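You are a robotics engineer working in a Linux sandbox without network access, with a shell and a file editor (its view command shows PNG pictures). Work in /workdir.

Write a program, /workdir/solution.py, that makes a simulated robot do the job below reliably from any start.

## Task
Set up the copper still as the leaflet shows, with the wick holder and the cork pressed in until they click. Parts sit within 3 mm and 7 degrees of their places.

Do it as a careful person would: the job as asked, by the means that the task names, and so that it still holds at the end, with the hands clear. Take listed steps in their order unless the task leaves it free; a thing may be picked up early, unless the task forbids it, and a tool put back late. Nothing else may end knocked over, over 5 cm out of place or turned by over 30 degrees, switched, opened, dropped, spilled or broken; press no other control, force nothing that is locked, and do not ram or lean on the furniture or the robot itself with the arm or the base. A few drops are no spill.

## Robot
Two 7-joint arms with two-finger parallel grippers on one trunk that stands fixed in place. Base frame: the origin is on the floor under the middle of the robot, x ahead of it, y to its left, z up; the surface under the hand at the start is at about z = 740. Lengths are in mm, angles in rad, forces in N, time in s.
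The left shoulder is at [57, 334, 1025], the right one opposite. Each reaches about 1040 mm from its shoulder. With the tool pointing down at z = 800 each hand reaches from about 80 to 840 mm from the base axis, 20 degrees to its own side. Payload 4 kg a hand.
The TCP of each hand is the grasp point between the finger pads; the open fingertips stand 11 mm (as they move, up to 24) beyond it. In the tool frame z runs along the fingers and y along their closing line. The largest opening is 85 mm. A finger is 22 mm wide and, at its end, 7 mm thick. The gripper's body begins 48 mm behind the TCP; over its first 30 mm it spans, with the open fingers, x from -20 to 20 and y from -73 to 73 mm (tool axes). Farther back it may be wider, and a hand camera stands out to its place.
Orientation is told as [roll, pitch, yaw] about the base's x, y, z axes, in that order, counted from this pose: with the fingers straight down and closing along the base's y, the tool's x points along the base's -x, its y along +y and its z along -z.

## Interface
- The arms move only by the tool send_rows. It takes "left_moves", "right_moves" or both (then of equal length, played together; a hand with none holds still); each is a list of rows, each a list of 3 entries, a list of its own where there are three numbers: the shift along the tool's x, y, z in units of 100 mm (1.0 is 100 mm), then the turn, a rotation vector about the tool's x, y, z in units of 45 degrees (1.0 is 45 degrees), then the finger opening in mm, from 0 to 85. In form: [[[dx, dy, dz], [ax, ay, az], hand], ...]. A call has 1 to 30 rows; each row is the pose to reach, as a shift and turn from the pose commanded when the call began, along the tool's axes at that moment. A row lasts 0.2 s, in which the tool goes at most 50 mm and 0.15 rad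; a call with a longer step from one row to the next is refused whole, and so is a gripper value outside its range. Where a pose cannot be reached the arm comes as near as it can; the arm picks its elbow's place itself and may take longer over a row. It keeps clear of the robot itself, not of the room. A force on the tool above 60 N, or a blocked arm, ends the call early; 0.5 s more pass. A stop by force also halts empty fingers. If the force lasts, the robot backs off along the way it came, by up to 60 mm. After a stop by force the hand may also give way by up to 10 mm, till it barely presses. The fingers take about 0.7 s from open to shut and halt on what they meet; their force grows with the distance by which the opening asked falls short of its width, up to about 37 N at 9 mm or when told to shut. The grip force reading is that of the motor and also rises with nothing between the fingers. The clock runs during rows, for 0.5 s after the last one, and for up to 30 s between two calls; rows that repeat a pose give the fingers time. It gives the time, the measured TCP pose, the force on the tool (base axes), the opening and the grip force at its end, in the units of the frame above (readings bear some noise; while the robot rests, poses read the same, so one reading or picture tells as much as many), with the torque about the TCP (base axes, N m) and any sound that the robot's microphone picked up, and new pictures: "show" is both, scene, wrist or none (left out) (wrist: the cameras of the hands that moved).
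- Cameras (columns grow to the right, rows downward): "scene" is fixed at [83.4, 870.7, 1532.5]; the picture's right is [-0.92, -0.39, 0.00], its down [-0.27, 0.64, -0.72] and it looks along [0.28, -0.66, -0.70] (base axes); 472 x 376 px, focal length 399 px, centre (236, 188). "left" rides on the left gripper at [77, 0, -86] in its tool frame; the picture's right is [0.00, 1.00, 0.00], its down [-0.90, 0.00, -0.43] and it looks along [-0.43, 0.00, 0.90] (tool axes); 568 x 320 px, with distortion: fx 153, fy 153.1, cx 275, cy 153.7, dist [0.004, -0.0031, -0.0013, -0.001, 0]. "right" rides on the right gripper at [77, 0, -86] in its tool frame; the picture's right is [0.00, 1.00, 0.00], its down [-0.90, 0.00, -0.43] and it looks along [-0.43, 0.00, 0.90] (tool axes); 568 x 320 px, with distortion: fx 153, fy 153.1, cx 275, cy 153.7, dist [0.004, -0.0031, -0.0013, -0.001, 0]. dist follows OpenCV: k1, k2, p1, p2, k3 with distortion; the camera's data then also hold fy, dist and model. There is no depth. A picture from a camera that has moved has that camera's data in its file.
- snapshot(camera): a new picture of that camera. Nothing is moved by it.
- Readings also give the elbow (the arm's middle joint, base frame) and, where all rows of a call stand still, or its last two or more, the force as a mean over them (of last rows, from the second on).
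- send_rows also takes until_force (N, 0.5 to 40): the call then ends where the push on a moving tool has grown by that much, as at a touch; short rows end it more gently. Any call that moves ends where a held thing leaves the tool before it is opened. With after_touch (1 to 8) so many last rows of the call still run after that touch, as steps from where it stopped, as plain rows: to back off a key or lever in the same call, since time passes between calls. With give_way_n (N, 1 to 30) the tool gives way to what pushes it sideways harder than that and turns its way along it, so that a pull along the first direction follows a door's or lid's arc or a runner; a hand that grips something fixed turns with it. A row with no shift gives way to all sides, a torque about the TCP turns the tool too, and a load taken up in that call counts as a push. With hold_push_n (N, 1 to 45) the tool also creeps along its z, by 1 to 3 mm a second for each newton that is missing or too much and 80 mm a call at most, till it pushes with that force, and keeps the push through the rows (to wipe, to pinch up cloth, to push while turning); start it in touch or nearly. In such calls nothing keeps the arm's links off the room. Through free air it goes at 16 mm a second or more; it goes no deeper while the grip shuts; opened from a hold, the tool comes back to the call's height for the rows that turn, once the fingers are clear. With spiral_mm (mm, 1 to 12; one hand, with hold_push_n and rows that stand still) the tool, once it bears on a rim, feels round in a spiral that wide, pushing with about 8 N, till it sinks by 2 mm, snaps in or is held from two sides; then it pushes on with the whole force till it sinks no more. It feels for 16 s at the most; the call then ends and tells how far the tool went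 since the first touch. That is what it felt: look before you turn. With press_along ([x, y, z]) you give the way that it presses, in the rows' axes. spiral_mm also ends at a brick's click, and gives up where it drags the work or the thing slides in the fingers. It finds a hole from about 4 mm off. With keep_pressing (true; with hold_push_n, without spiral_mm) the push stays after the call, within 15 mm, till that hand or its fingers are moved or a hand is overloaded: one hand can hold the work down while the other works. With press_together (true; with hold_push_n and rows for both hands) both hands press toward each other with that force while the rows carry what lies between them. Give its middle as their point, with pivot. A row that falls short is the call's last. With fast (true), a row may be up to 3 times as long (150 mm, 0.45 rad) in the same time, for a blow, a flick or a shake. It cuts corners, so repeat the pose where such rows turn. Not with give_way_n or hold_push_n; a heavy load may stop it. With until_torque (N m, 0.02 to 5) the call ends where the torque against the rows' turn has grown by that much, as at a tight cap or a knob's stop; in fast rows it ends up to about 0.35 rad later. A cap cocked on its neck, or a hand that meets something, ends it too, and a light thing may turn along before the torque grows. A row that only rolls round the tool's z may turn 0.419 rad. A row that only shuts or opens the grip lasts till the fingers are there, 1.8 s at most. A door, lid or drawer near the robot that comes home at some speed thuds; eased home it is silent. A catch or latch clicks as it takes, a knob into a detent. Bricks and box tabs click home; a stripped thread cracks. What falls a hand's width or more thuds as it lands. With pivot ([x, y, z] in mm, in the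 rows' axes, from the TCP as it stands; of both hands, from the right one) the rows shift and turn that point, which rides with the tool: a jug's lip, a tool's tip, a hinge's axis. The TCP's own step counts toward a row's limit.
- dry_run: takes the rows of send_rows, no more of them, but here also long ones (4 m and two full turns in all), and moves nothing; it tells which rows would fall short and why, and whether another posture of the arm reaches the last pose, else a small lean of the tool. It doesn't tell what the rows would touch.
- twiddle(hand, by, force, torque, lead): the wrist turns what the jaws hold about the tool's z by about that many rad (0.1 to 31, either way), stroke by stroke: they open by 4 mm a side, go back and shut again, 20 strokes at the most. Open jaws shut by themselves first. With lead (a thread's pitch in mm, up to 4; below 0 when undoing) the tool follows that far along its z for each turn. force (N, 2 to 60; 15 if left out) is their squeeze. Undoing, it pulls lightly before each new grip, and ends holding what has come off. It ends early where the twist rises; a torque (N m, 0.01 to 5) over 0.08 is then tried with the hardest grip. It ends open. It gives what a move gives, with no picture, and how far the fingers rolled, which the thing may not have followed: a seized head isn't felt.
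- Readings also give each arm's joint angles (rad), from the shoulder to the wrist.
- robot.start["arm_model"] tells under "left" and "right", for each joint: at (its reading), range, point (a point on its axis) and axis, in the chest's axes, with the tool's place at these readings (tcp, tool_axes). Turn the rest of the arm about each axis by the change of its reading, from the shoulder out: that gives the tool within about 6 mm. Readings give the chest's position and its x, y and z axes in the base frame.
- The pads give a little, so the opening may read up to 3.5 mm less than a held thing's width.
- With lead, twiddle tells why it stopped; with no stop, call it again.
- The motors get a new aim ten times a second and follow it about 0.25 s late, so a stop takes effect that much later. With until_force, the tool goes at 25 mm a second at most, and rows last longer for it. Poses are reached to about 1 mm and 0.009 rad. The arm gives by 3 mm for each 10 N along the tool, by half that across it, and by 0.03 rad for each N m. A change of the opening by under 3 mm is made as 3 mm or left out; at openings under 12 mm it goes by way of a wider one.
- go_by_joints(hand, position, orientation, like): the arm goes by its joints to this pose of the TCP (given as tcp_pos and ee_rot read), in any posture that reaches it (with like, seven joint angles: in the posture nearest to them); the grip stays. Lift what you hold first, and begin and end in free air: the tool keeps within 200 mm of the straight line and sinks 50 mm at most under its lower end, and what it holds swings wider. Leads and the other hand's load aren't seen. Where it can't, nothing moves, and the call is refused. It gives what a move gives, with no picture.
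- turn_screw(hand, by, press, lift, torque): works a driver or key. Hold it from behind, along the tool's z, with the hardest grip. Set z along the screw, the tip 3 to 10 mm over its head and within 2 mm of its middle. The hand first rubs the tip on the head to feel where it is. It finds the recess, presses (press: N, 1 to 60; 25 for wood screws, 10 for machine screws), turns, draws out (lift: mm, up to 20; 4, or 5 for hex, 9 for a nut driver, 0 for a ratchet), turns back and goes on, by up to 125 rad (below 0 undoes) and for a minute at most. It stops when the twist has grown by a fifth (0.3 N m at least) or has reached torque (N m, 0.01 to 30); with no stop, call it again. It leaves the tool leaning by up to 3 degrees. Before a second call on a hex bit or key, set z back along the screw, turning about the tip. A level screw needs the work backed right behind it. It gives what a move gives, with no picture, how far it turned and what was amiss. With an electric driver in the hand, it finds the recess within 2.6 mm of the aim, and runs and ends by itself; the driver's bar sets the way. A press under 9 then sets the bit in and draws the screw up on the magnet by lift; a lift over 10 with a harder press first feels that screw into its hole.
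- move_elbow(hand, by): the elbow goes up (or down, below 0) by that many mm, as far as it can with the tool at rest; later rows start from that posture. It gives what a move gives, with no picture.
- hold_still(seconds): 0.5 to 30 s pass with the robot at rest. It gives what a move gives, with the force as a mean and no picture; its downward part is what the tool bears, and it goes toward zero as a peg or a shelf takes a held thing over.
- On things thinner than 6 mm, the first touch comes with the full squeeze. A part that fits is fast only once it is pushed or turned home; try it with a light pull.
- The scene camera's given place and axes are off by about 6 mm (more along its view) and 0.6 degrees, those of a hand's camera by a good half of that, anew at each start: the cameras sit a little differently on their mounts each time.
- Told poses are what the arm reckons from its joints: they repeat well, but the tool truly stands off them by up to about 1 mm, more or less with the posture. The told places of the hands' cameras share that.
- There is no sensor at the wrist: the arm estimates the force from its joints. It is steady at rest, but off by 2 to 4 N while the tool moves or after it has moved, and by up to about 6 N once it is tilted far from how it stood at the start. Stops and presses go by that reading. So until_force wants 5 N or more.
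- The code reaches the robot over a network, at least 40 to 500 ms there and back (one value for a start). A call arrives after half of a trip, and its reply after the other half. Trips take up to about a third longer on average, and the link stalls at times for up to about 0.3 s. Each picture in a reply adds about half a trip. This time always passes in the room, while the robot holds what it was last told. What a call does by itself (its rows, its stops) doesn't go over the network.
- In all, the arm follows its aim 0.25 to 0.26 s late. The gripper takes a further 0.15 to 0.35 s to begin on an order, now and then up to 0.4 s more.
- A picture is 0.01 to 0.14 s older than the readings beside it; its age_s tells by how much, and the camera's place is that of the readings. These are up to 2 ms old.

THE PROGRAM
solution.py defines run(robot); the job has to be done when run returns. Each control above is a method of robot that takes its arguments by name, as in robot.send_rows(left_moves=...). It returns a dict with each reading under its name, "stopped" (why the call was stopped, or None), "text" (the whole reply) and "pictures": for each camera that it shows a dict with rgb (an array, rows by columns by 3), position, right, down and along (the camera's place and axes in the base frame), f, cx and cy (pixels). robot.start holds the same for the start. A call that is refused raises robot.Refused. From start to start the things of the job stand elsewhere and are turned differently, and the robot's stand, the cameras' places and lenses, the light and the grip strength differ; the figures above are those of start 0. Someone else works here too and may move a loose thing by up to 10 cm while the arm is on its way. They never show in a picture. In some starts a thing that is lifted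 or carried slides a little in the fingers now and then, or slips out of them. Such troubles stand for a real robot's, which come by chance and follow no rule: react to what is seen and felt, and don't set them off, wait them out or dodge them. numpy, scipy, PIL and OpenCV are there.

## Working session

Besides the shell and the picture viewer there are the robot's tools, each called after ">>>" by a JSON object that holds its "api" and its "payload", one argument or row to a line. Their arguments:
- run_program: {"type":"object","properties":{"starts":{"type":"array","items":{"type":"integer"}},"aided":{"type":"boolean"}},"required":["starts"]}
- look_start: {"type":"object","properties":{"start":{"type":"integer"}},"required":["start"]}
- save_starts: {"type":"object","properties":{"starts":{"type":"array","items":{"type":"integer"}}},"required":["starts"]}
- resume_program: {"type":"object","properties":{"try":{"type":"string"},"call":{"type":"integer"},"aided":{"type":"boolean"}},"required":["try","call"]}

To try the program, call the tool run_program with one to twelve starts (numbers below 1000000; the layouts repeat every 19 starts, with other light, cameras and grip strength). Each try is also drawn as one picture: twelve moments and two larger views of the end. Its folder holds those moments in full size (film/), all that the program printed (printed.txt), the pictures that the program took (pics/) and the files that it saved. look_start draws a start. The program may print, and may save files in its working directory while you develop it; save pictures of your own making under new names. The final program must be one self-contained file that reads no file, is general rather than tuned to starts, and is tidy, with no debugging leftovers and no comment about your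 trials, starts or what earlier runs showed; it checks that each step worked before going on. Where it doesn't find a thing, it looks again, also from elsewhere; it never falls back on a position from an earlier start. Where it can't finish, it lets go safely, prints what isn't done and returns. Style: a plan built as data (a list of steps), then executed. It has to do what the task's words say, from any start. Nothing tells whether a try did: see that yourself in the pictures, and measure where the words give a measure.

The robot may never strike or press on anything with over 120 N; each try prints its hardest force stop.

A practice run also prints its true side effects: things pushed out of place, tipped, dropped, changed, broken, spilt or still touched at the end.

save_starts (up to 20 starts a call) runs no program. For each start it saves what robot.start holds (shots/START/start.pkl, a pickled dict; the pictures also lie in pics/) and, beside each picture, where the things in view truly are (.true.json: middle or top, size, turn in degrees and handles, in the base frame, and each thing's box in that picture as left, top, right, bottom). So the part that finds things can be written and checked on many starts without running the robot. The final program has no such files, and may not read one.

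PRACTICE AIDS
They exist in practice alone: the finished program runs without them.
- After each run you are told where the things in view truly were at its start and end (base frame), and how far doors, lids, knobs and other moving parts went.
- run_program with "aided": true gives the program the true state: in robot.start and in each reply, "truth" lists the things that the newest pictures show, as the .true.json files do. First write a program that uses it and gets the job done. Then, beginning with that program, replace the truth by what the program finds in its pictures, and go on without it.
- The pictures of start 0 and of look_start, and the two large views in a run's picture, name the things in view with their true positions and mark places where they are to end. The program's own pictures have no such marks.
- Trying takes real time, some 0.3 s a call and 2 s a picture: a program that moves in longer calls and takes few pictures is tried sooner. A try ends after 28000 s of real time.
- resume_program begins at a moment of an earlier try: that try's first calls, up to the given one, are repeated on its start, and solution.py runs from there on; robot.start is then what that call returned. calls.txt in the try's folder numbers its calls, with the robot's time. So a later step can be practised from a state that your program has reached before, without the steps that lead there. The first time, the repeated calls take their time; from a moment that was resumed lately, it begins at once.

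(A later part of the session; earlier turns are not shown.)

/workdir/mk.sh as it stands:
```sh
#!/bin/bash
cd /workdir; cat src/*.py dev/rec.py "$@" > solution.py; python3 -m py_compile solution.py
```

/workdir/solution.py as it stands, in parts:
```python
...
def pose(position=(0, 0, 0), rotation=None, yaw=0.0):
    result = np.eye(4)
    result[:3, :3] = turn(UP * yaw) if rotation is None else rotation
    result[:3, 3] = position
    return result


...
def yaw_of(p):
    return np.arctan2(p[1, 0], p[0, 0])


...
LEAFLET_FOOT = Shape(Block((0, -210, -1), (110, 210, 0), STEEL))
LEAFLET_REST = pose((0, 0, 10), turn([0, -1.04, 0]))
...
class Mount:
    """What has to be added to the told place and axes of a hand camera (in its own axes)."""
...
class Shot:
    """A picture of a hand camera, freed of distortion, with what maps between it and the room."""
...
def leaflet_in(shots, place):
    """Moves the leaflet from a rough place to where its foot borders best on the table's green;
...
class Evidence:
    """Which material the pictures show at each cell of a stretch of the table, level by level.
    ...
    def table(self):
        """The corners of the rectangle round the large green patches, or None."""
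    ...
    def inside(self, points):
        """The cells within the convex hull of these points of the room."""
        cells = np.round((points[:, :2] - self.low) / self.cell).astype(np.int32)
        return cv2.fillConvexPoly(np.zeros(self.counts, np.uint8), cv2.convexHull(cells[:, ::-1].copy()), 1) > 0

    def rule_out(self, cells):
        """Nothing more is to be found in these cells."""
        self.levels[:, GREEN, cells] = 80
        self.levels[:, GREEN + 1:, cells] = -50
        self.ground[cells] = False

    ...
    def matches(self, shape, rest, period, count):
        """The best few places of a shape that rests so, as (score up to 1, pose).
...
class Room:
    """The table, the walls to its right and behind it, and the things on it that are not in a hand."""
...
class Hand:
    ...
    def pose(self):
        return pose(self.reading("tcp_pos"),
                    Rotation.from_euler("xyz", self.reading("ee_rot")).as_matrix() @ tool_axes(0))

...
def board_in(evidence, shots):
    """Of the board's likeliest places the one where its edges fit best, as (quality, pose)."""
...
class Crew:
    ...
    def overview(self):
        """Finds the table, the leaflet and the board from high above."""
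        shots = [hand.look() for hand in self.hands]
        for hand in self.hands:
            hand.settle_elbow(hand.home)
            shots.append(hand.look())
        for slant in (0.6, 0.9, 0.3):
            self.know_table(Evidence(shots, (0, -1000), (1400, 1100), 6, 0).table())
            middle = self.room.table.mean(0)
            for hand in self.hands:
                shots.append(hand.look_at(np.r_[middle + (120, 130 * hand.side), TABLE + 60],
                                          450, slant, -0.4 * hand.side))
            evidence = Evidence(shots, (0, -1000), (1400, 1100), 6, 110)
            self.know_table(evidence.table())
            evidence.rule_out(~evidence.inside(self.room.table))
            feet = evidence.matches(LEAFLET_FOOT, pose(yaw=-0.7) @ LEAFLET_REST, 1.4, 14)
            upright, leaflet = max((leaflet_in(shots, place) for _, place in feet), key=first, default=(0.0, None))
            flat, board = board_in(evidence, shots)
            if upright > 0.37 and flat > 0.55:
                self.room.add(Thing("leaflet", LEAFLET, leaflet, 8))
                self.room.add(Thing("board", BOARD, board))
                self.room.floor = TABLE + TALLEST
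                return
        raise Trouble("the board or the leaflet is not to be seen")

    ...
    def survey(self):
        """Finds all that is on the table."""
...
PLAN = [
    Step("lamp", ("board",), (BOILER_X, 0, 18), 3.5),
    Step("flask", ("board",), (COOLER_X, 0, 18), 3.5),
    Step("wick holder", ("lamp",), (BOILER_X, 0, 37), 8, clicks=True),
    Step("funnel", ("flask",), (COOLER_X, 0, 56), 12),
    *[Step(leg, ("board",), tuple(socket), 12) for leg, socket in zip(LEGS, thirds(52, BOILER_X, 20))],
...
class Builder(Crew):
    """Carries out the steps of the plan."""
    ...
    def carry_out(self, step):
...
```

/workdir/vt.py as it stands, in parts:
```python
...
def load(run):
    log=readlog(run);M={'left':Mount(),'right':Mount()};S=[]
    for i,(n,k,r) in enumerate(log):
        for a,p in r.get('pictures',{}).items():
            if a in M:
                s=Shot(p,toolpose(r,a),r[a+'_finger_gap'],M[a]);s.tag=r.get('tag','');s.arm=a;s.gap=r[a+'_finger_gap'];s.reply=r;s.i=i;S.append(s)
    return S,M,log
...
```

View /workdir/v/end031.png

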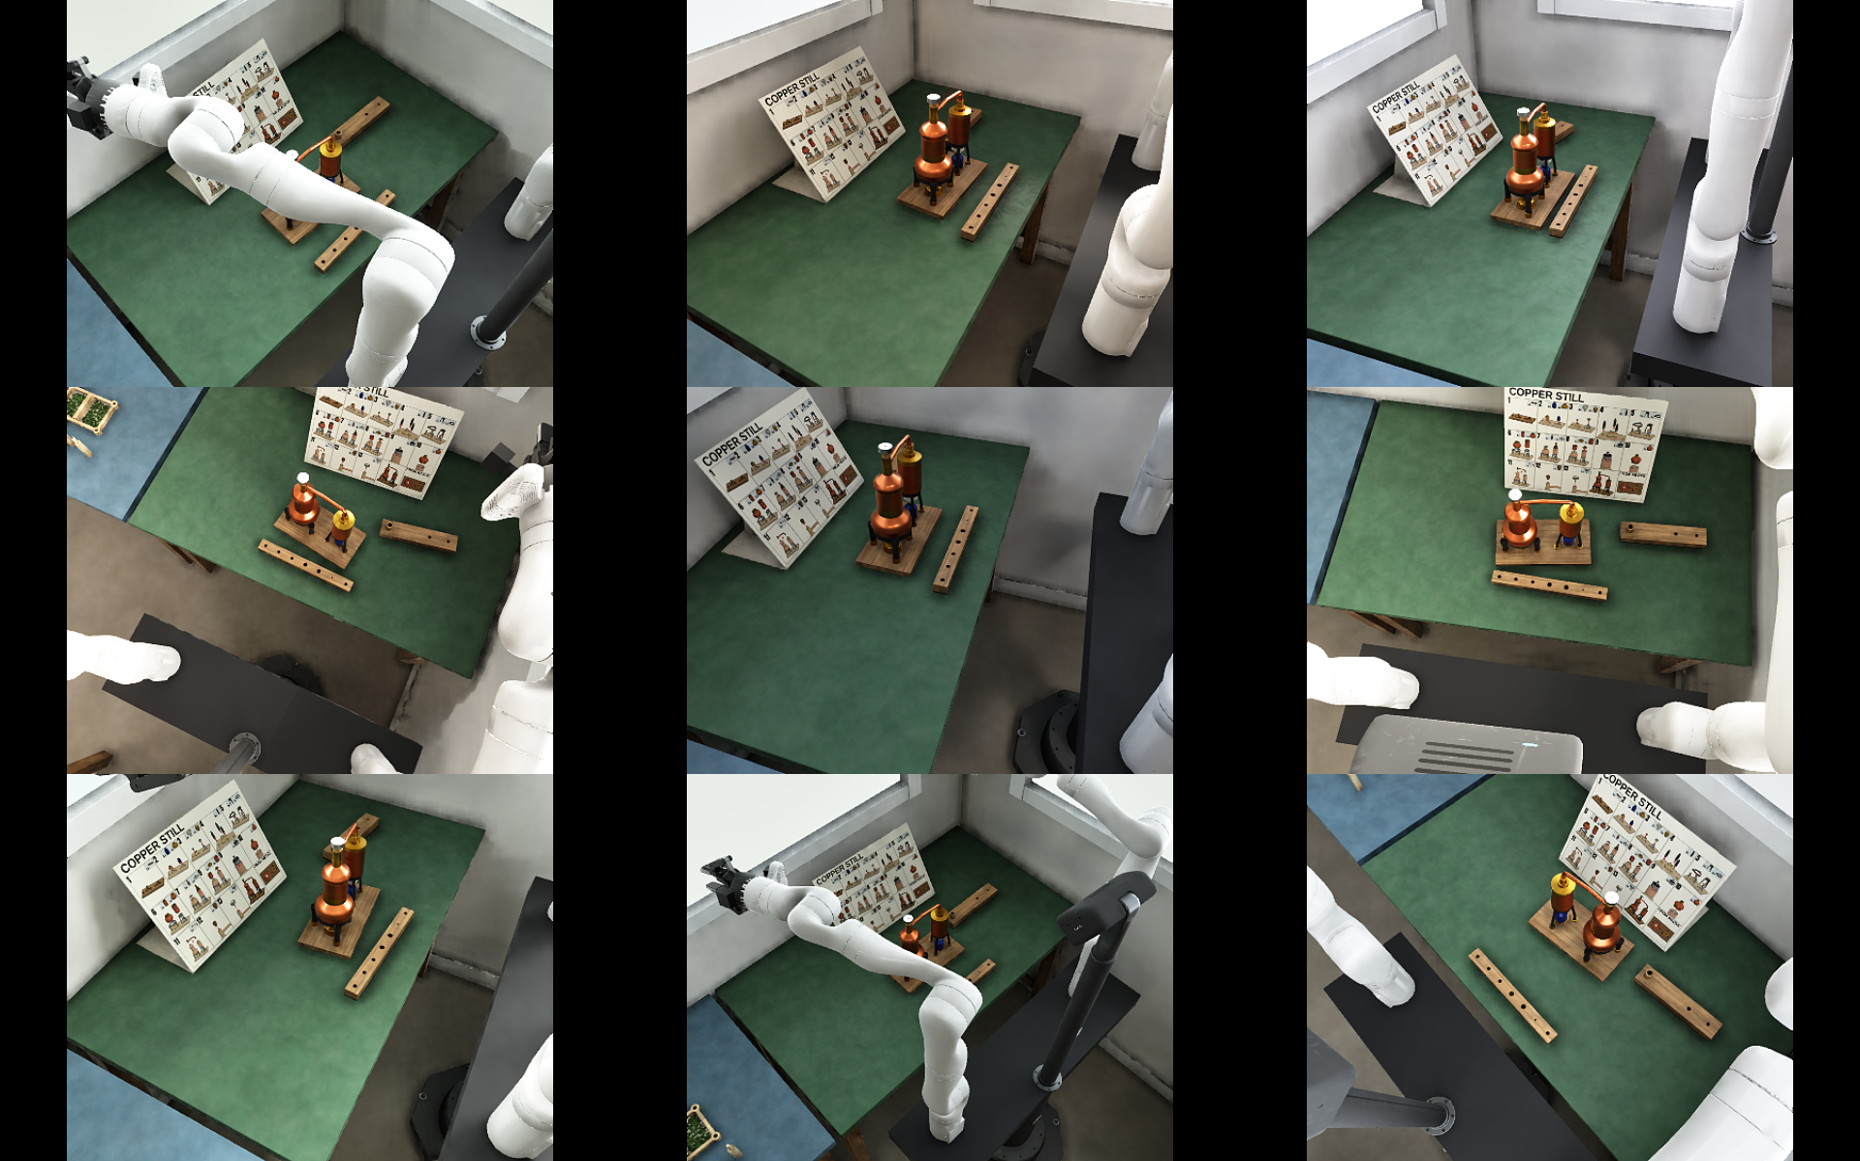

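View /workdir/runs/031_start441/film.png

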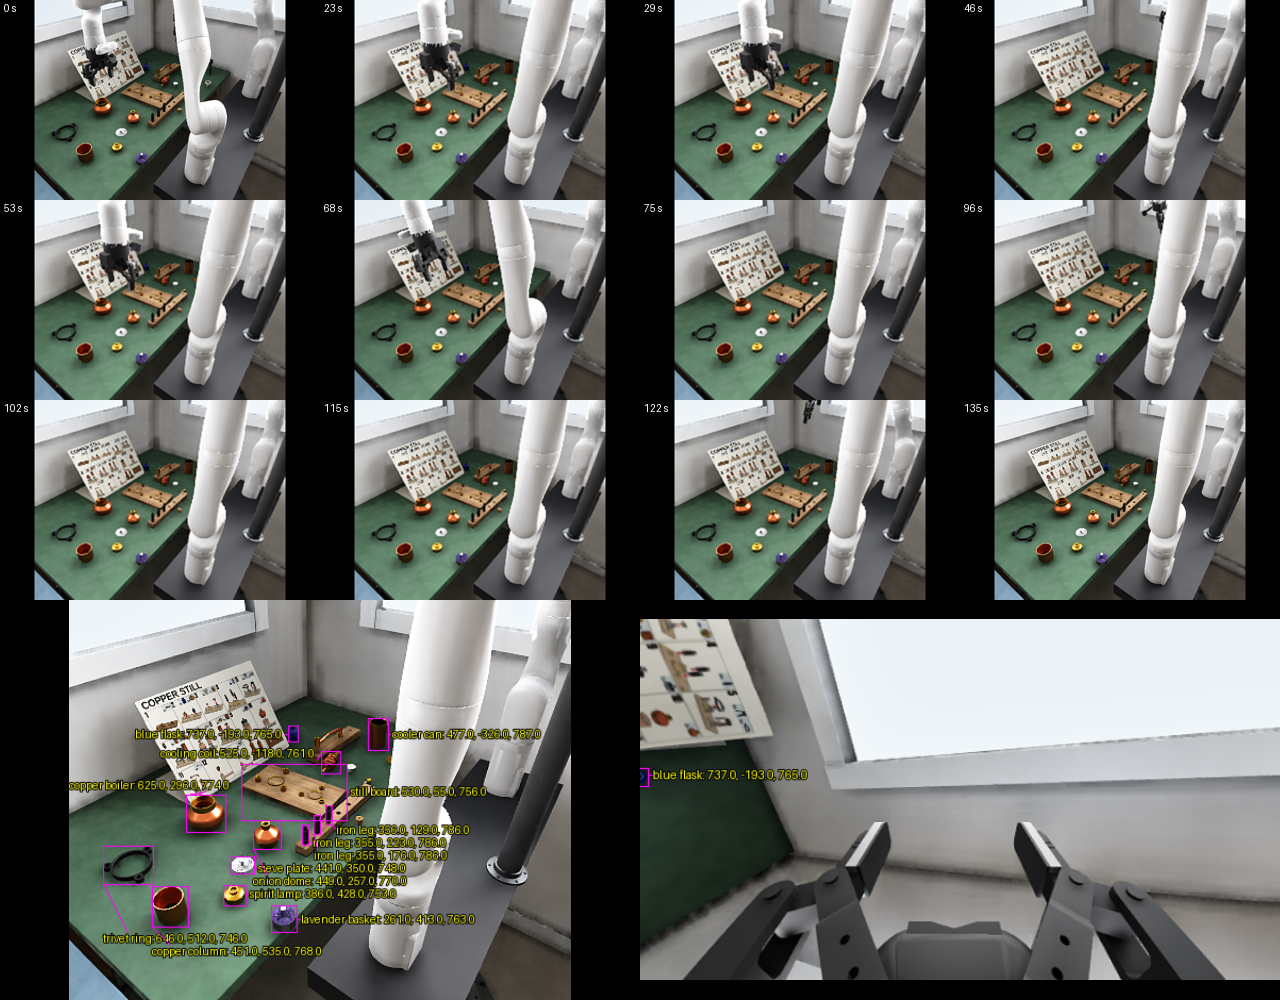

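```bash
cd /workdir; export OMP_NUM_THREADS=1 OPENBLAS_NUM_THREADS=1; cat runs/031_start441/pics/011_left.json | head -c 600; echo; grep -n "^class Shot" -A32 solution.py; grep -n "    def look(self" -A16 solution.py; grep -n "^def leaflet_in" -A32 solution.py;  grep -n "^def board_in" -A22 solution.py; grep -n "^class Mount" -A14 solution.py
```

```text
{"position": [485.4, 303.9, 1172.3], "right": [-0.391, -0.9204, 0.0028], "down": [-0.919, 0.3902, -0.0555], "along": [0.05, -0.0242, -0.9984], "f": 153.0, "cx": 275.0, "cy": 153.7, "fy": 153.1, "dist": [0.004, -0.0031, -0.0013, -0.001, 0], "model": "radial", "age_s": 0.029}
380:class Shot:
381-    """A picture of a hand camera, freed of distortion, with what maps between it and the room."""
382-
383-    def __init__(self, picture, tool, gap, mount, holding=False):
384-        self.tool, self.mount = tool, mount
385-        axes = np.array([picture["right"], picture["down"], picture["along"]], float).T
386-        self.told = pose(picture["position"], Rotation.from_matrix(axes).as_matrix())
387-        self.lens = np.array([[picture["f"], 0, picture["cx"] - 0.5],      # whole numbers are the pixels' middles here
388-                              [0, picture.get("fy", picture["f"]), picture["cy"] - 0.5], [0, 0, 1]], float)
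389-        self.size = picture["rgb"].shape[1::-1]
390-        maps = cv2.initUndistortRectifyMap(self.lens, np.array(picture.get("dist", np.zeros(5)), float), None,
391-                                           self.lens, self.size, cv2.CV_32FC2)[0]
392-        self.rgb = sample(np.ascontiguousarray(picture["rgb"]), maps, cv2.INTER_CUBIC)
393-        boxes = np.vstack([finger_boxes(gap), HAND_BOXES[:1]])
394-        if holding:      # as little as may be is left out next to what is held
395-            boxes[:5, 0, 1], boxes[5:10, 1, 1] = boxes[:5, 0, 1].clip(gap / 2), boxes[5:10, 1, 1].clip(None, -gap / 2)
396-            boxes[10, 1, 0] = 24
397-        self.blind = ((maps < 2) | (maps > np.subtract(self.size, 3))).any(2)
398-        self.blind |= self.cover(carry(tool, corners(boxes)), 0 if holding else 2)
399-
400-    @cached_property
401-    def materials(self):
402-        return materials_in(self)
403-
404-    @cached_property
405-    def light(self):
406-        """The picture in amounts of light, in which a blurred edge lies where the sharp one does."""
407-        return cv2.GaussianBlur((self.rgb.astype(np.float32) / 255) ** GAMMA, (0, 0), 0.6)
408-
409-    @cached_property
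410-    def grain(self):
411-        """How plain an edge there is at each pixel, as a vector at twice the angle of its normal."""
412-        gx, gy = [cv2.Sobel(self.light, cv2.CV_32F, *order, scale=1 / 8) for order in ((1, 0), (0, 1))]
1527:    def look(self):
1528-        reply = self.link.call("snapshot", camera=self.name)
1529-        return Shot(reply["pictures"][self.name], self.pose, self.gap, self.mount, bool(self.load))
1530-
1531-    def look_at(self, target, distance, slant=0.0, facing=None):
1532-        """A picture of a point from about that distance, along a line about that far off the vertical,
1533-        if it can be had.  facing: the yaw that the line should have."""
1534-        self.take_turn()
1535-        options = []
1536-        for yaw, far, off, steep in itertools.product(
1537-                np.arange(12) * np.pi / 6 + (facing or 0), (1, 1.25, 1.6, 2.1),
1538-                (-0.15, -0.45, 0.1), {slant, -slant, 0.3, -0.3, 0.6, -0.6, 0.9}):
1539-            axes = tool_axes(yaw, steep + off)
1540-            line = turn(UP * yaw) @ (np.sin(steep), 0, -np.cos(steep))
1541-            tool = pose(target - far * distance * line - axes @ CAMERA_AT, axes)
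1542-            cost = (2.5 * np.log(far) + 3.5 * abs(abs(steep) - slant) + 0.5 * abs(off + 0.1) + 0.3 * abs(steep + off)
1543-                    + np.linalg.norm(tool[:3, 3] - self.aim[:3, 3]) / 600
693:def leaflet_in(shots, place):
694-    """Moves the leaflet from a rough place to where its foot borders best on the table's green;
695-    returns how well it does (up to 1) and the pose."""
696-    rim = np.array([(0, y, 0) for y in range(-200, 201, 20)]
697-                   + [(x, y, 0) for x in range(10, 101, 10) for y in (-210, 210)])
698-    inward = np.where(rim[:, :1] > 0, -rim * (0, 1 / 210, 0), (1, 0, 0))
699-    pairs = np.array([rim - 6 * inward, rim + 6 * inward]) @ place[:3, :3].T
700-    best, span = np.zeros(3), np.array([60, 100, 0.24])
701-    for share in (1, 1 / 6):
702-        moves = best + share * span * np.array(list(itertools.product(np.linspace(-1, 1, 15), repeat=3)))
703-        points = (pairs[:, None] @ Rotation.from_rotvec(-moves * UP).as_matrix()
704-                  + (place[:3, 3] + moves * (1, 1, 0))[:, None])
705-        sums, weights = 0.0, 0.2
706-        for shot in shots:
707-            pixels = shot.project(points)
708-            seen = shot.sees(pixels).all(0)
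709-            u, v = np.moveaxis(np.round(pixels).astype(int), -1, 0) * seen
710-            outside, inside = shot.materials[v, u, GREEN] / 255
711-            sums, weights = sums + seen * (outside - inside), weights + seen
712-        scores = (sums / weights).mean(1) - 0.04 * np.linalg.norm(moves / span, axis=1)
713-        best = moves[scores.argmax()]
714-    return scores.max(), moved(place, (*best[:2], 0, 0, 0, best[2]), place[:3, 3])
715-
716-
717-def agreement(shot, shape, places):
718-    """How well a picture's edges and colours agree with a held shape at each of these places,
719-    of which the first is the expected one."""
720-    flat = shot.project(np.vstack([carry(place, shape.points[::9]) for place in places[::3]]))
721-    low, high = np.clip([flat.min(0) - 2, flat.max(0) + 2], 0, shot.size)
722-    step = max(np.sqrt(np.prod(high - low + 1)) / 45, 1)
723-    grid = np.stack(np.meshgrid(*[np.arange(a, b, step) for a, b in zip(low, high)]), -1).reshape(-1, 2)
724-    grid = grid[shot.sees(grid)]
725-    rays, shown, sums = shot.rays(grid), shot.materials[tuple(np.round(grid).astype(int).T[::-1])] / 255, []
1779:def board_in(evidence, shots):
1780-    """Of the board's likeliest places the one where its edges fit best, as (quality, pose)."""
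1781-    found = [(0.0, None)]
1782-    for score, place in evidence.matches(BOARD, np.eye(4), WHOLE, 4):
1783-        place, support = fit(BOARD, place, shots, 15 * ON_TABLE + 0.1 * TURNING, spreads=(4, 3, 2, 1.5, 1))
1784-        found.append((score + support, place))
1785-    return max(found, key=first)
1786-
1787-
1788-class Crew:
1789-    """Both hands, and what is known of the room."""
1790-
1791-    def __init__(self, robot):
1792-        self.link = Link(robot)
1793-        self.hands = [Hand(self.link, "left"), Hand(self.link, "right")]
1794-        self.hands[0].other, self.hands[1].other = self.hands[::-1]
1795-        self.room = None
1796-        self.fitted = []           # the parts that sit on the board
1797-        self.unracked = set()      # those that have left their racks
1798-        self.doubted = set()       # those that have been given up for lost before
1799-        self.haunts = {}           # for a part, the holes that it may have fallen into
1800-        self.chance = np.random.default_rng(0)
1801-
375:class Mount:
376-    """What has to be added to the told place and axes of a hand camera (in its own axes)."""
377-    fix: np.ndarray = field(default_factory=lambda: np.eye(4))
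378-
379-
380-class Shot:
381-    """A picture of a hand camera, freed of distortion, with what maps between it and the room."""
382-
383-    def __init__(self, picture, tool, gap, mount, holding=False):
384-        self.tool, self.mount = tool, mount
385-        axes = np.array([picture["right"], picture["down"], picture["along"]], float).T
386-        self.told = pose(picture["position"], Rotation.from_matrix(axes).as_matrix())
387-        self.lens = np.array([[picture["f"], 0, picture["cx"] - 0.5],      # whole numbers are the pixels' middles here
388-                              [0, picture.get("fy", picture["f"]), picture["cy"] - 0.5], [0, 0, 1]], float)
389-        self.size = picture["rgb"].shape[1::-1]
```

```bash
cd /workdir; python3 - <<'E'
import numpy as np
D={439:((533,38,-92),dict(b=[(537,101),(537,101),(537,100)],c=[(532,-33),(531,-33),(530,-34),(531,-34)],p=(534,34,-93))),
440:((544,61,-92),dict(b=[(546,122),(546,124),(547,124),(547,123)],c=[(542,-12),(541,-11),(541,-12)],p=(544,57,-92))),
443:((524,35,-92),dict(b=[(526,97),(525,97)],c=[(522,-37),(522,-36)],p=(524,31,-91))),
445:((638,79,-99),dict(b=[(647,140),(647,141),(648,140),(649,141)],c=[(627,8),(626,8)],p=(637,75,-100))),
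447:((650,-80,-90),dict(b=[(650,-18),(649,-18)],c=[(650,-152),(649,-152),(649,-151)],p=(649,-84,-91))),
449:((520,24,-81),dict(b=[(510,86),(510,85)],c=[(532,-47),(531,-47)],p=(520,20,-81))),
452:((596,-43,-84),dict(b=[(590,20),(589,19),(589,18)],c=[(603,-113),(602,-114),(603,-114)],p=(596,-47,-84))),
454:((530,-33,-90),dict(b=[(530,29),(531,28)],c=[(530,-105),(529,-107),(529,-106)],p=(530,-38,-91))),
456:((531,116,97),dict(b=[(539,56),(539,55)],c=[(523,188),(524,189)],p=(531,121,97)))}
for k,((x,y,a),d) in D.items():
    u=np.array([np.cos(np.radians(a)),np.sin(np.radians(a))]);m=np.array([x,y])
    e=lambda L,s:max(np.linalg.norm(np.array(p[:2])-m-s*u) for p in L)
    print(k,round(e(d['b'],-62),1),round(e(d['c'],72),1),round(e([d['p']],4.5),1),d['p'][2]-a)
E
for k in 439 440 443 445 447 449 452 454 456; do echo $k $(grep -ci "snap" runs/031_start$k/calls.txt); done; head -5 runs/031_start454/calls.txt
```

```text
439 2.1 1.8 1.3 -1
440 1.3 1.2 0.5 0
443 1.2 1.1 0.5 1
445 1.5 0.7 0.5 -1
447 1.0 1.4 1.1 -1
449 0.8 0.7 0.8 0
452 1.4 1.7 0.7 0
454 1.4 2.2 0.5 -1
456 1.6 2.3 0.8 0
439 214
440 235
443 222
445 239
447 260
449 229
452 277
454 283
456 214
1 0.1 s snapshot
2 0.2 s snapshot
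3 3.0 s go_by_joints
4 3.1 s snapshot
5 7.5 s go_by_joints
```

```bash
cd /workdir; export OMP_NUM_THREADS=1 OPENBLAS_NUM_THREADS=1; cat > t140.py <<'E'
import sys,glob,json,numpy as np
from PIL import Image
import solution as S
from solution import *
k=sys.argv[1]
fs=[f for f in sorted(glob.glob(f'runs/031_start{k}/pics/*.png')) if 'scene' not in f and '/000_' not in f][:10 if k=='441' else 6]
ta=np.array([[0,1,0],[-.9,0,-.43],[-.43,0,.9]],float).T
ta=Rotation.from_matrix(ta).as_matrix()
shots=[]
for f in fs:
    p=json.load(open(f[:-4]+'.json'));p['rgb']=np.array(Image.open(f).convert('RGB'))
    ax=np.array([p['right'],p['down'],p['along']]).T;R=Rotation.from_matrix(ax@ta.T).as_matrix()
    shots.append(Shot(p,pose(np.array(p['position'])-R@np.array([77,0,-86]),R),85,Mount()))
for n in range(6,len(shots)+1,2):
    sh=shots[:n]
    ev=Evidence(sh,(0,-1000),(1400,1100),6,110);room=Room(ev.table());ev.rule_out(~ev.inside(room.table))
    feet=ev.matches(LEAFLET_FOOT,pose(yaw=-0.7)@LEAFLET_REST,1.4,14)
    L=sorted((leaflet_in(sh,p) for _,p in feet),key=first,reverse=True)
    fl,b=board_in(ev,sh)
    print(k,n,'leaflet',[(round(s,2),p[:2,3].round().tolist(),round(np.degrees(yaw_of(p)))) for s,p in L[:4]],'board',round(fl,2),b[:2,3].round(),round(np.degrees(yaw_of(b))),flush=True)
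E
for k in 441 439 440 443; do timeout 70 python3 t140.py $k & done; wait
```

```text
439 6 leaflet [(np.float64(0.56), [748.0, 42.0], 4), (np.float64(0.55), [748.0, 41.0], 4), (np.float64(0.28), [752.0, -7.0], 4), (np.float64(0.2), [780.0, 32.0], 16)] board 0.84 [534.  37.] -92
440 6 leaflet [(np.float64(0.46), [776.0, 68.0], 2), (np.float64(0.43), [775.0, 69.0], 2), (np.float64(0.26), [781.0, -85.0], 2), (np.float64(0.23), [991.0, 511.0], -1)] board 0.88 [547.  59.] -93
443 6 leaflet [(np.float64(0.52), [745.0, -29.0], -4), (np.float64(0.5), [745.0, -30.0], -4), (np.float64(0.29), [973.0, 389.0], 0), (np.float64(0.17), [966.0, -387.0], 0)] board 0.94 [523.  33.] -91
441 6 leaflet [(np.float64(0.34), [707.0, 62.0], 0), (np.float64(0.31), [707.0, 58.0], 1), (np.float64(0.27), [917.0, 463.0], -1), (np.float64(0.25), [917.0, 463.0], -2)] board 0.79 [535.  60.] -176
441 8 leaflet [(np.float64(0.35), [704.0, 57.0], 1), (np.float64(0.32), [704.0, 58.0], 1), (np.float64(0.18), [922.0, 484.0], -2), (np.float64(0.16), [922.0, 466.0], -2)] board 0.79 [536.  58.] -175
441 10 leaflet [(np.float64(0.34), [703.0, 60.0], 1), (np.float64(0.31), [700.0, 60.0], 0), (np.float64(0.24), [703.0, -7.0], 2), (np.float64(0.2), [923.0, 463.0], -1)] board 0.81 [536.  57.] -175
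```

```bash
cd /workdir; export OMP_NUM_THREADS=1 OPENBLAS_NUM_THREADS=1; python3 - <<'E'
import pickle,numpy as np
f=open('runs/028_start422/log.pkl','rb')
while 1:
    name,kw,r=pickle.load(f)
    if name=='note' and kw['state'] and 'leaflet' in kw['state']['things']:
        p=kw['state']['things']['leaflet'];print('422 leaflet',p[:3,3].round(),np.degrees(np.arctan2(p[1,0],p[0,0])).round());break
import glob
for fn in glob.glob('src/*.py'):
    s=open(fn).read()
    if 'upright > 0.37' in s:
        assert s.count('for slant in (0.6, 0.9, 0.3):')==1
        s=s.replace('for slant in (0.6, 0.9, 0.3):','for slant, enough in ((0.6, 0.37), (0.9, 0.37), (0.3, 0.3)):').replace('upright > 0.37','upright > enough')
        open(fn,'w').write(s);print(fn)
E
python3 fin.py | grep -v "unused local"; diff solution.py solution_031.py; cp solution.py solution_032.py; tail -32 solution.py; grep -n "^PLAN" -A8 solution.py; grep -n "PLAN" solution.py
```

```text
422 leaflet [700.  57. 750.] 0.0
src/70_survey.py
2691 lines; long: []
used once: []
[]
1814c1814
<         for slant, enough in ((0.6, 0.37), (0.9, 0.37), (0.3, 0.3)):
---
>         for slant in (0.6, 0.9, 0.3):
1826c1826
<             if upright > enough and flat > 0.55:
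---
>             if upright > 0.37 and flat > 0.55:
                    break
                if step.part not in self.fitted:
                    self.fetch(step)
                if step.part in self.fitted:
                    return self.confirm(step, clicks)
            except SETBACKS as reason:
                trouble = reason
                for hand in self.hands:
                    hand.failures += not hand.is_parked
                print(f"Fitting the {step.part}: {reason}.")
        raise trouble

    def withdraw(self):
        """Puts down what a hand still holds and takes both away from the table."""
        for hand in sorted(self.hands, key=lambda hand: not hand.is_busy) if self.room else ():
            for action in (lambda: hand.is_busy and hand.rise(), lambda: hand.load and self.put_back(hand), hand.park):
                with contextlib.suppress(Trouble):
                    action()


def run(robot):
    builder = Builder(robot)
    try:
        builder.survey()
        for step in PLAN:
            builder.carry_out(step)
        print("The still is set up.")
    except SETBACKS as reason:
        print(f"Given up, as {reason}. Not fitted:",
              ", ".join(step.part for step in PLAN if step.part not in builder.fitted))
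    finally:
        builder.withdraw()
2284:PLAN = [
2285-    Step("lamp", ("board",), (BOILER_X, 0, 18), 3.5),
2286-    Step("flask", ("board",), (COOLER_X, 0, 18), 3.5),
2287-    Step("wick holder", ("lamp",), (BOILER_X, 0, 37), 8, clicks=True),
2288-    Step("funnel", ("flask",), (COOLER_X, 0, 56), 12),
2289-    *[Step(leg, ("board",), tuple(socket), 12) for leg, socket in zip(LEGS, thirds(52, BOILER_X, 20))],
2290-    Step("trivet", ("board", *LEGS), (BOILER_X, 0, 72), 12),
2291-    Step("tripod", ("board",), (COOLER_X, 0, 18), 8),
2292-    Step("boiler", ("trivet",), (BOILER_X, 0, 76), 8),
4:from shapes, over seeing and moving, to the plan (PLAN) and its execution (run).
2284:PLAN = [
2327:        return self.room.things["board"].pose @ pose(next(step.seat for step in PLAN if step.part == name))
2651:                for earlier in PLAN[:PLAN.index(step)]:
2683:        for step in PLAN:
2688:              ", ".join(step.part for step in PLAN if step.part not in builder.fitted))
```

```bash
cd /workdir; cp solution_032.py solution.py; cat >> solution.py <<'E'


def run(robot):
    import time
    t0 = time.time()
    class Late(BaseException): pass
    class R:
        Refused = robot.Refused; start = robot.start
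        def __getattr__(s, n):
            if time.time() - t0 > 390: raise Late
            return getattr(robot, n)
    builder = Builder(R())
    try:
        builder.survey()
        print("surveyed", {n: t.pose[:2, 3].round().tolist() for n, t in builder.room.things.items()})
        builder.carry_out(PLAN[0])
        print("fitted", builder.fitted)
    except Late:
        print("cut short", builder.fitted, builder.room and list(builder.room.things))
E
python3 -m py_compile solution.py; (sleep 720; cp /workdir/solution_032.py /workdir/solution.py) >/dev/null 2>&1 &
```

```text
(no output)
```

>>> {"api": "resume_program", "payload": {
  "try": "031_start441",
  "call": 1,
  "aided": false
}}

```text
start 441: the program ran to its end; ended at 273 s after 108 calls; force stops 0; side effects: none; picture: runs/032_start441/film.png
truly, at the start (base frame, mm): still board middle [530.0, 55.0, 756.0], turned -175.0 degrees; spirit lamp middle [386.0, 428.0, 753.0], turned 116.0 degrees; iron leg middle [355.0, 223.0, 786.0], turned -90.0 degrees; iron leg middle [355.0, 176.0, 786.0], turned -90.0 degrees; iron leg middle [356.0, 129.0, 786.0], turned -90.0 degrees; trivet ring middle [646.0, 512.0, 746.0], turned -45.0 degrees; copper boiler middle [625.0, 296.0, 774.0], turned -107.0 degrees; sieve plate middle [441.0, 350.0, 748.0], turned -173.0 degrees; copper column middle [451.0, 535.0, 768.0], turned -31.0 degrees; lavender basket middle [261.0, 413.0, 763.0], turned 139.0 degrees; onion dome middle [449.0, 257.0, 770.0], turned -89.0 degrees; blue flask middle [737.0, -193.0, 765.0], turned 130.0 degrees; small funnel middle [298.0, -257.0, 756.0], turned 98.0 degrees; cooler tripod middle [372.0, -411.0, 786.0], turned 54.0 degrees; cooler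 can middle [477.0, -326.0, 787.0], turned -92.0 degrees; cooling coil middle [525.0, -118.0, 761.0], turned 12.0 degrees
truly, at the end (base frame, mm): still board middle [530.0, 55.0, 756.0], turned -175.0 degrees; spirit lamp middle [386.0, 428.0, 753.0], turned 116.0 degrees; iron leg middle [355.0, 223.0, 786.0], turned -90.0 degrees; iron leg middle [355.0, 176.0, 786.0], turned -90.0 degrees; iron leg middle [356.0, 129.0, 786.0], turned -90.0 degrees; trivet ring middle [646.0, 512.0, 746.0], turned -45.0 degrees; sieve plate middle [441.0, 350.0, 748.0], turned -173.0 degrees; copper column middle [451.0, 535.0, 768.0], turned -31.0 degrees; lavender basket middle [261.0, 413.0, 763.0], turned 139.0 degrees; onion dome middle [449.0, 257.0, 770.0], turned -89.0 degrees; blue flask middle [737.0, -193.0, 765.0], turned 130.0 degrees; small funnel middle [298.0, -257.0, 756.0], turned 98.0 degrees; cooler tripod middle [372.0, -411.0, 786.0], turned 54.0 degrees; cooling coil middle [525.0, -118.0, 761.0], turned 12.0 degrees; cooler lid middle [378.0, -278.0, 750.0], turned -95.0 degrees; swan neck pipe middle [585.0, -196.0, 790.0], turned -90.0 degrees
surveyed {'leaflet': [706.0, 67.0], 'board': [530.0, 56.0], 'leg rack': [355.0, 176.0], 'first leg': [355.0, 223.0], 'second leg': [355.0, 176.0], 'third leg': [355.0, 129.0], 'pipe rack': [585.0, -198.0], 'pipe': [585.0, -198.0], 'thermometer': [450.0, -122.0], 'sieve': [440.0, 350.0], 'lid': [378.0, -279.0], 'funnel': [298.0, -258.0], 'lamp': [385.0, 428.0], 'dome': [449.0, 257.0], 'cork': [304.0, 63.0], 'wick holder': [382.0, -125.0], 'boiler': [624.0, 296.0], 'can': [477.0, -327.0], 'column': [450.0, 535.0], 'flask': [737.0, -194.0], 'basket': [261.0, 414.0], 'tripod': [379.0, -417.0], 'trivet': [639.0,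 506.0], 'coil': [513.0, -56.0]}
cut short [] ['leaflet', 'board', 'leg rack', 'first leg', 'second leg', 'third leg', 'pipe rack', 'pipe', 'thermometer', 'sieve', 'lid', 'funnel', 'lamp', 'dome', 'cork', 'wick holder', 'boiler', 'can', 'column', 'flask', 'basket', 'tripod', 'trivet', 'coil']
```

```bash
cd /workdir; pkill -x sleep; sleep 1; cp solution_032.py solution.py; cmp solution.py solution_032.py && diff solution.py solution_031.py; cmp solution_031.py runs/031_start456/solution.py && echo "031 = tested file"; grep -c "^def run" solution.py; grep -n "open(\|pickle\|note(\|import time" solution.py; cd /tmp && python3 -c "
import importlib.util as u,sys
s=u.spec_from_file_location('s','/workdir/solution.py');m=u.module_from_spec(s);sys.modules['s']=m;s.loader.exec_module(m);print(len(m.PLAN),m.run)"
```

```text
1814c1814
<         for slant, enough in ((0.6, 0.37), (0.9, 0.37), (0.3, 0.3)):
---
>         for slant in (0.6, 0.9, 0.3):
1826c1826
<             if upright > enough and flat > 0.55:
---
>             if upright > 0.37 and flat > 0.55:
031 = tested file
1
20 <function run at 0x7f3aca524ae0>
```

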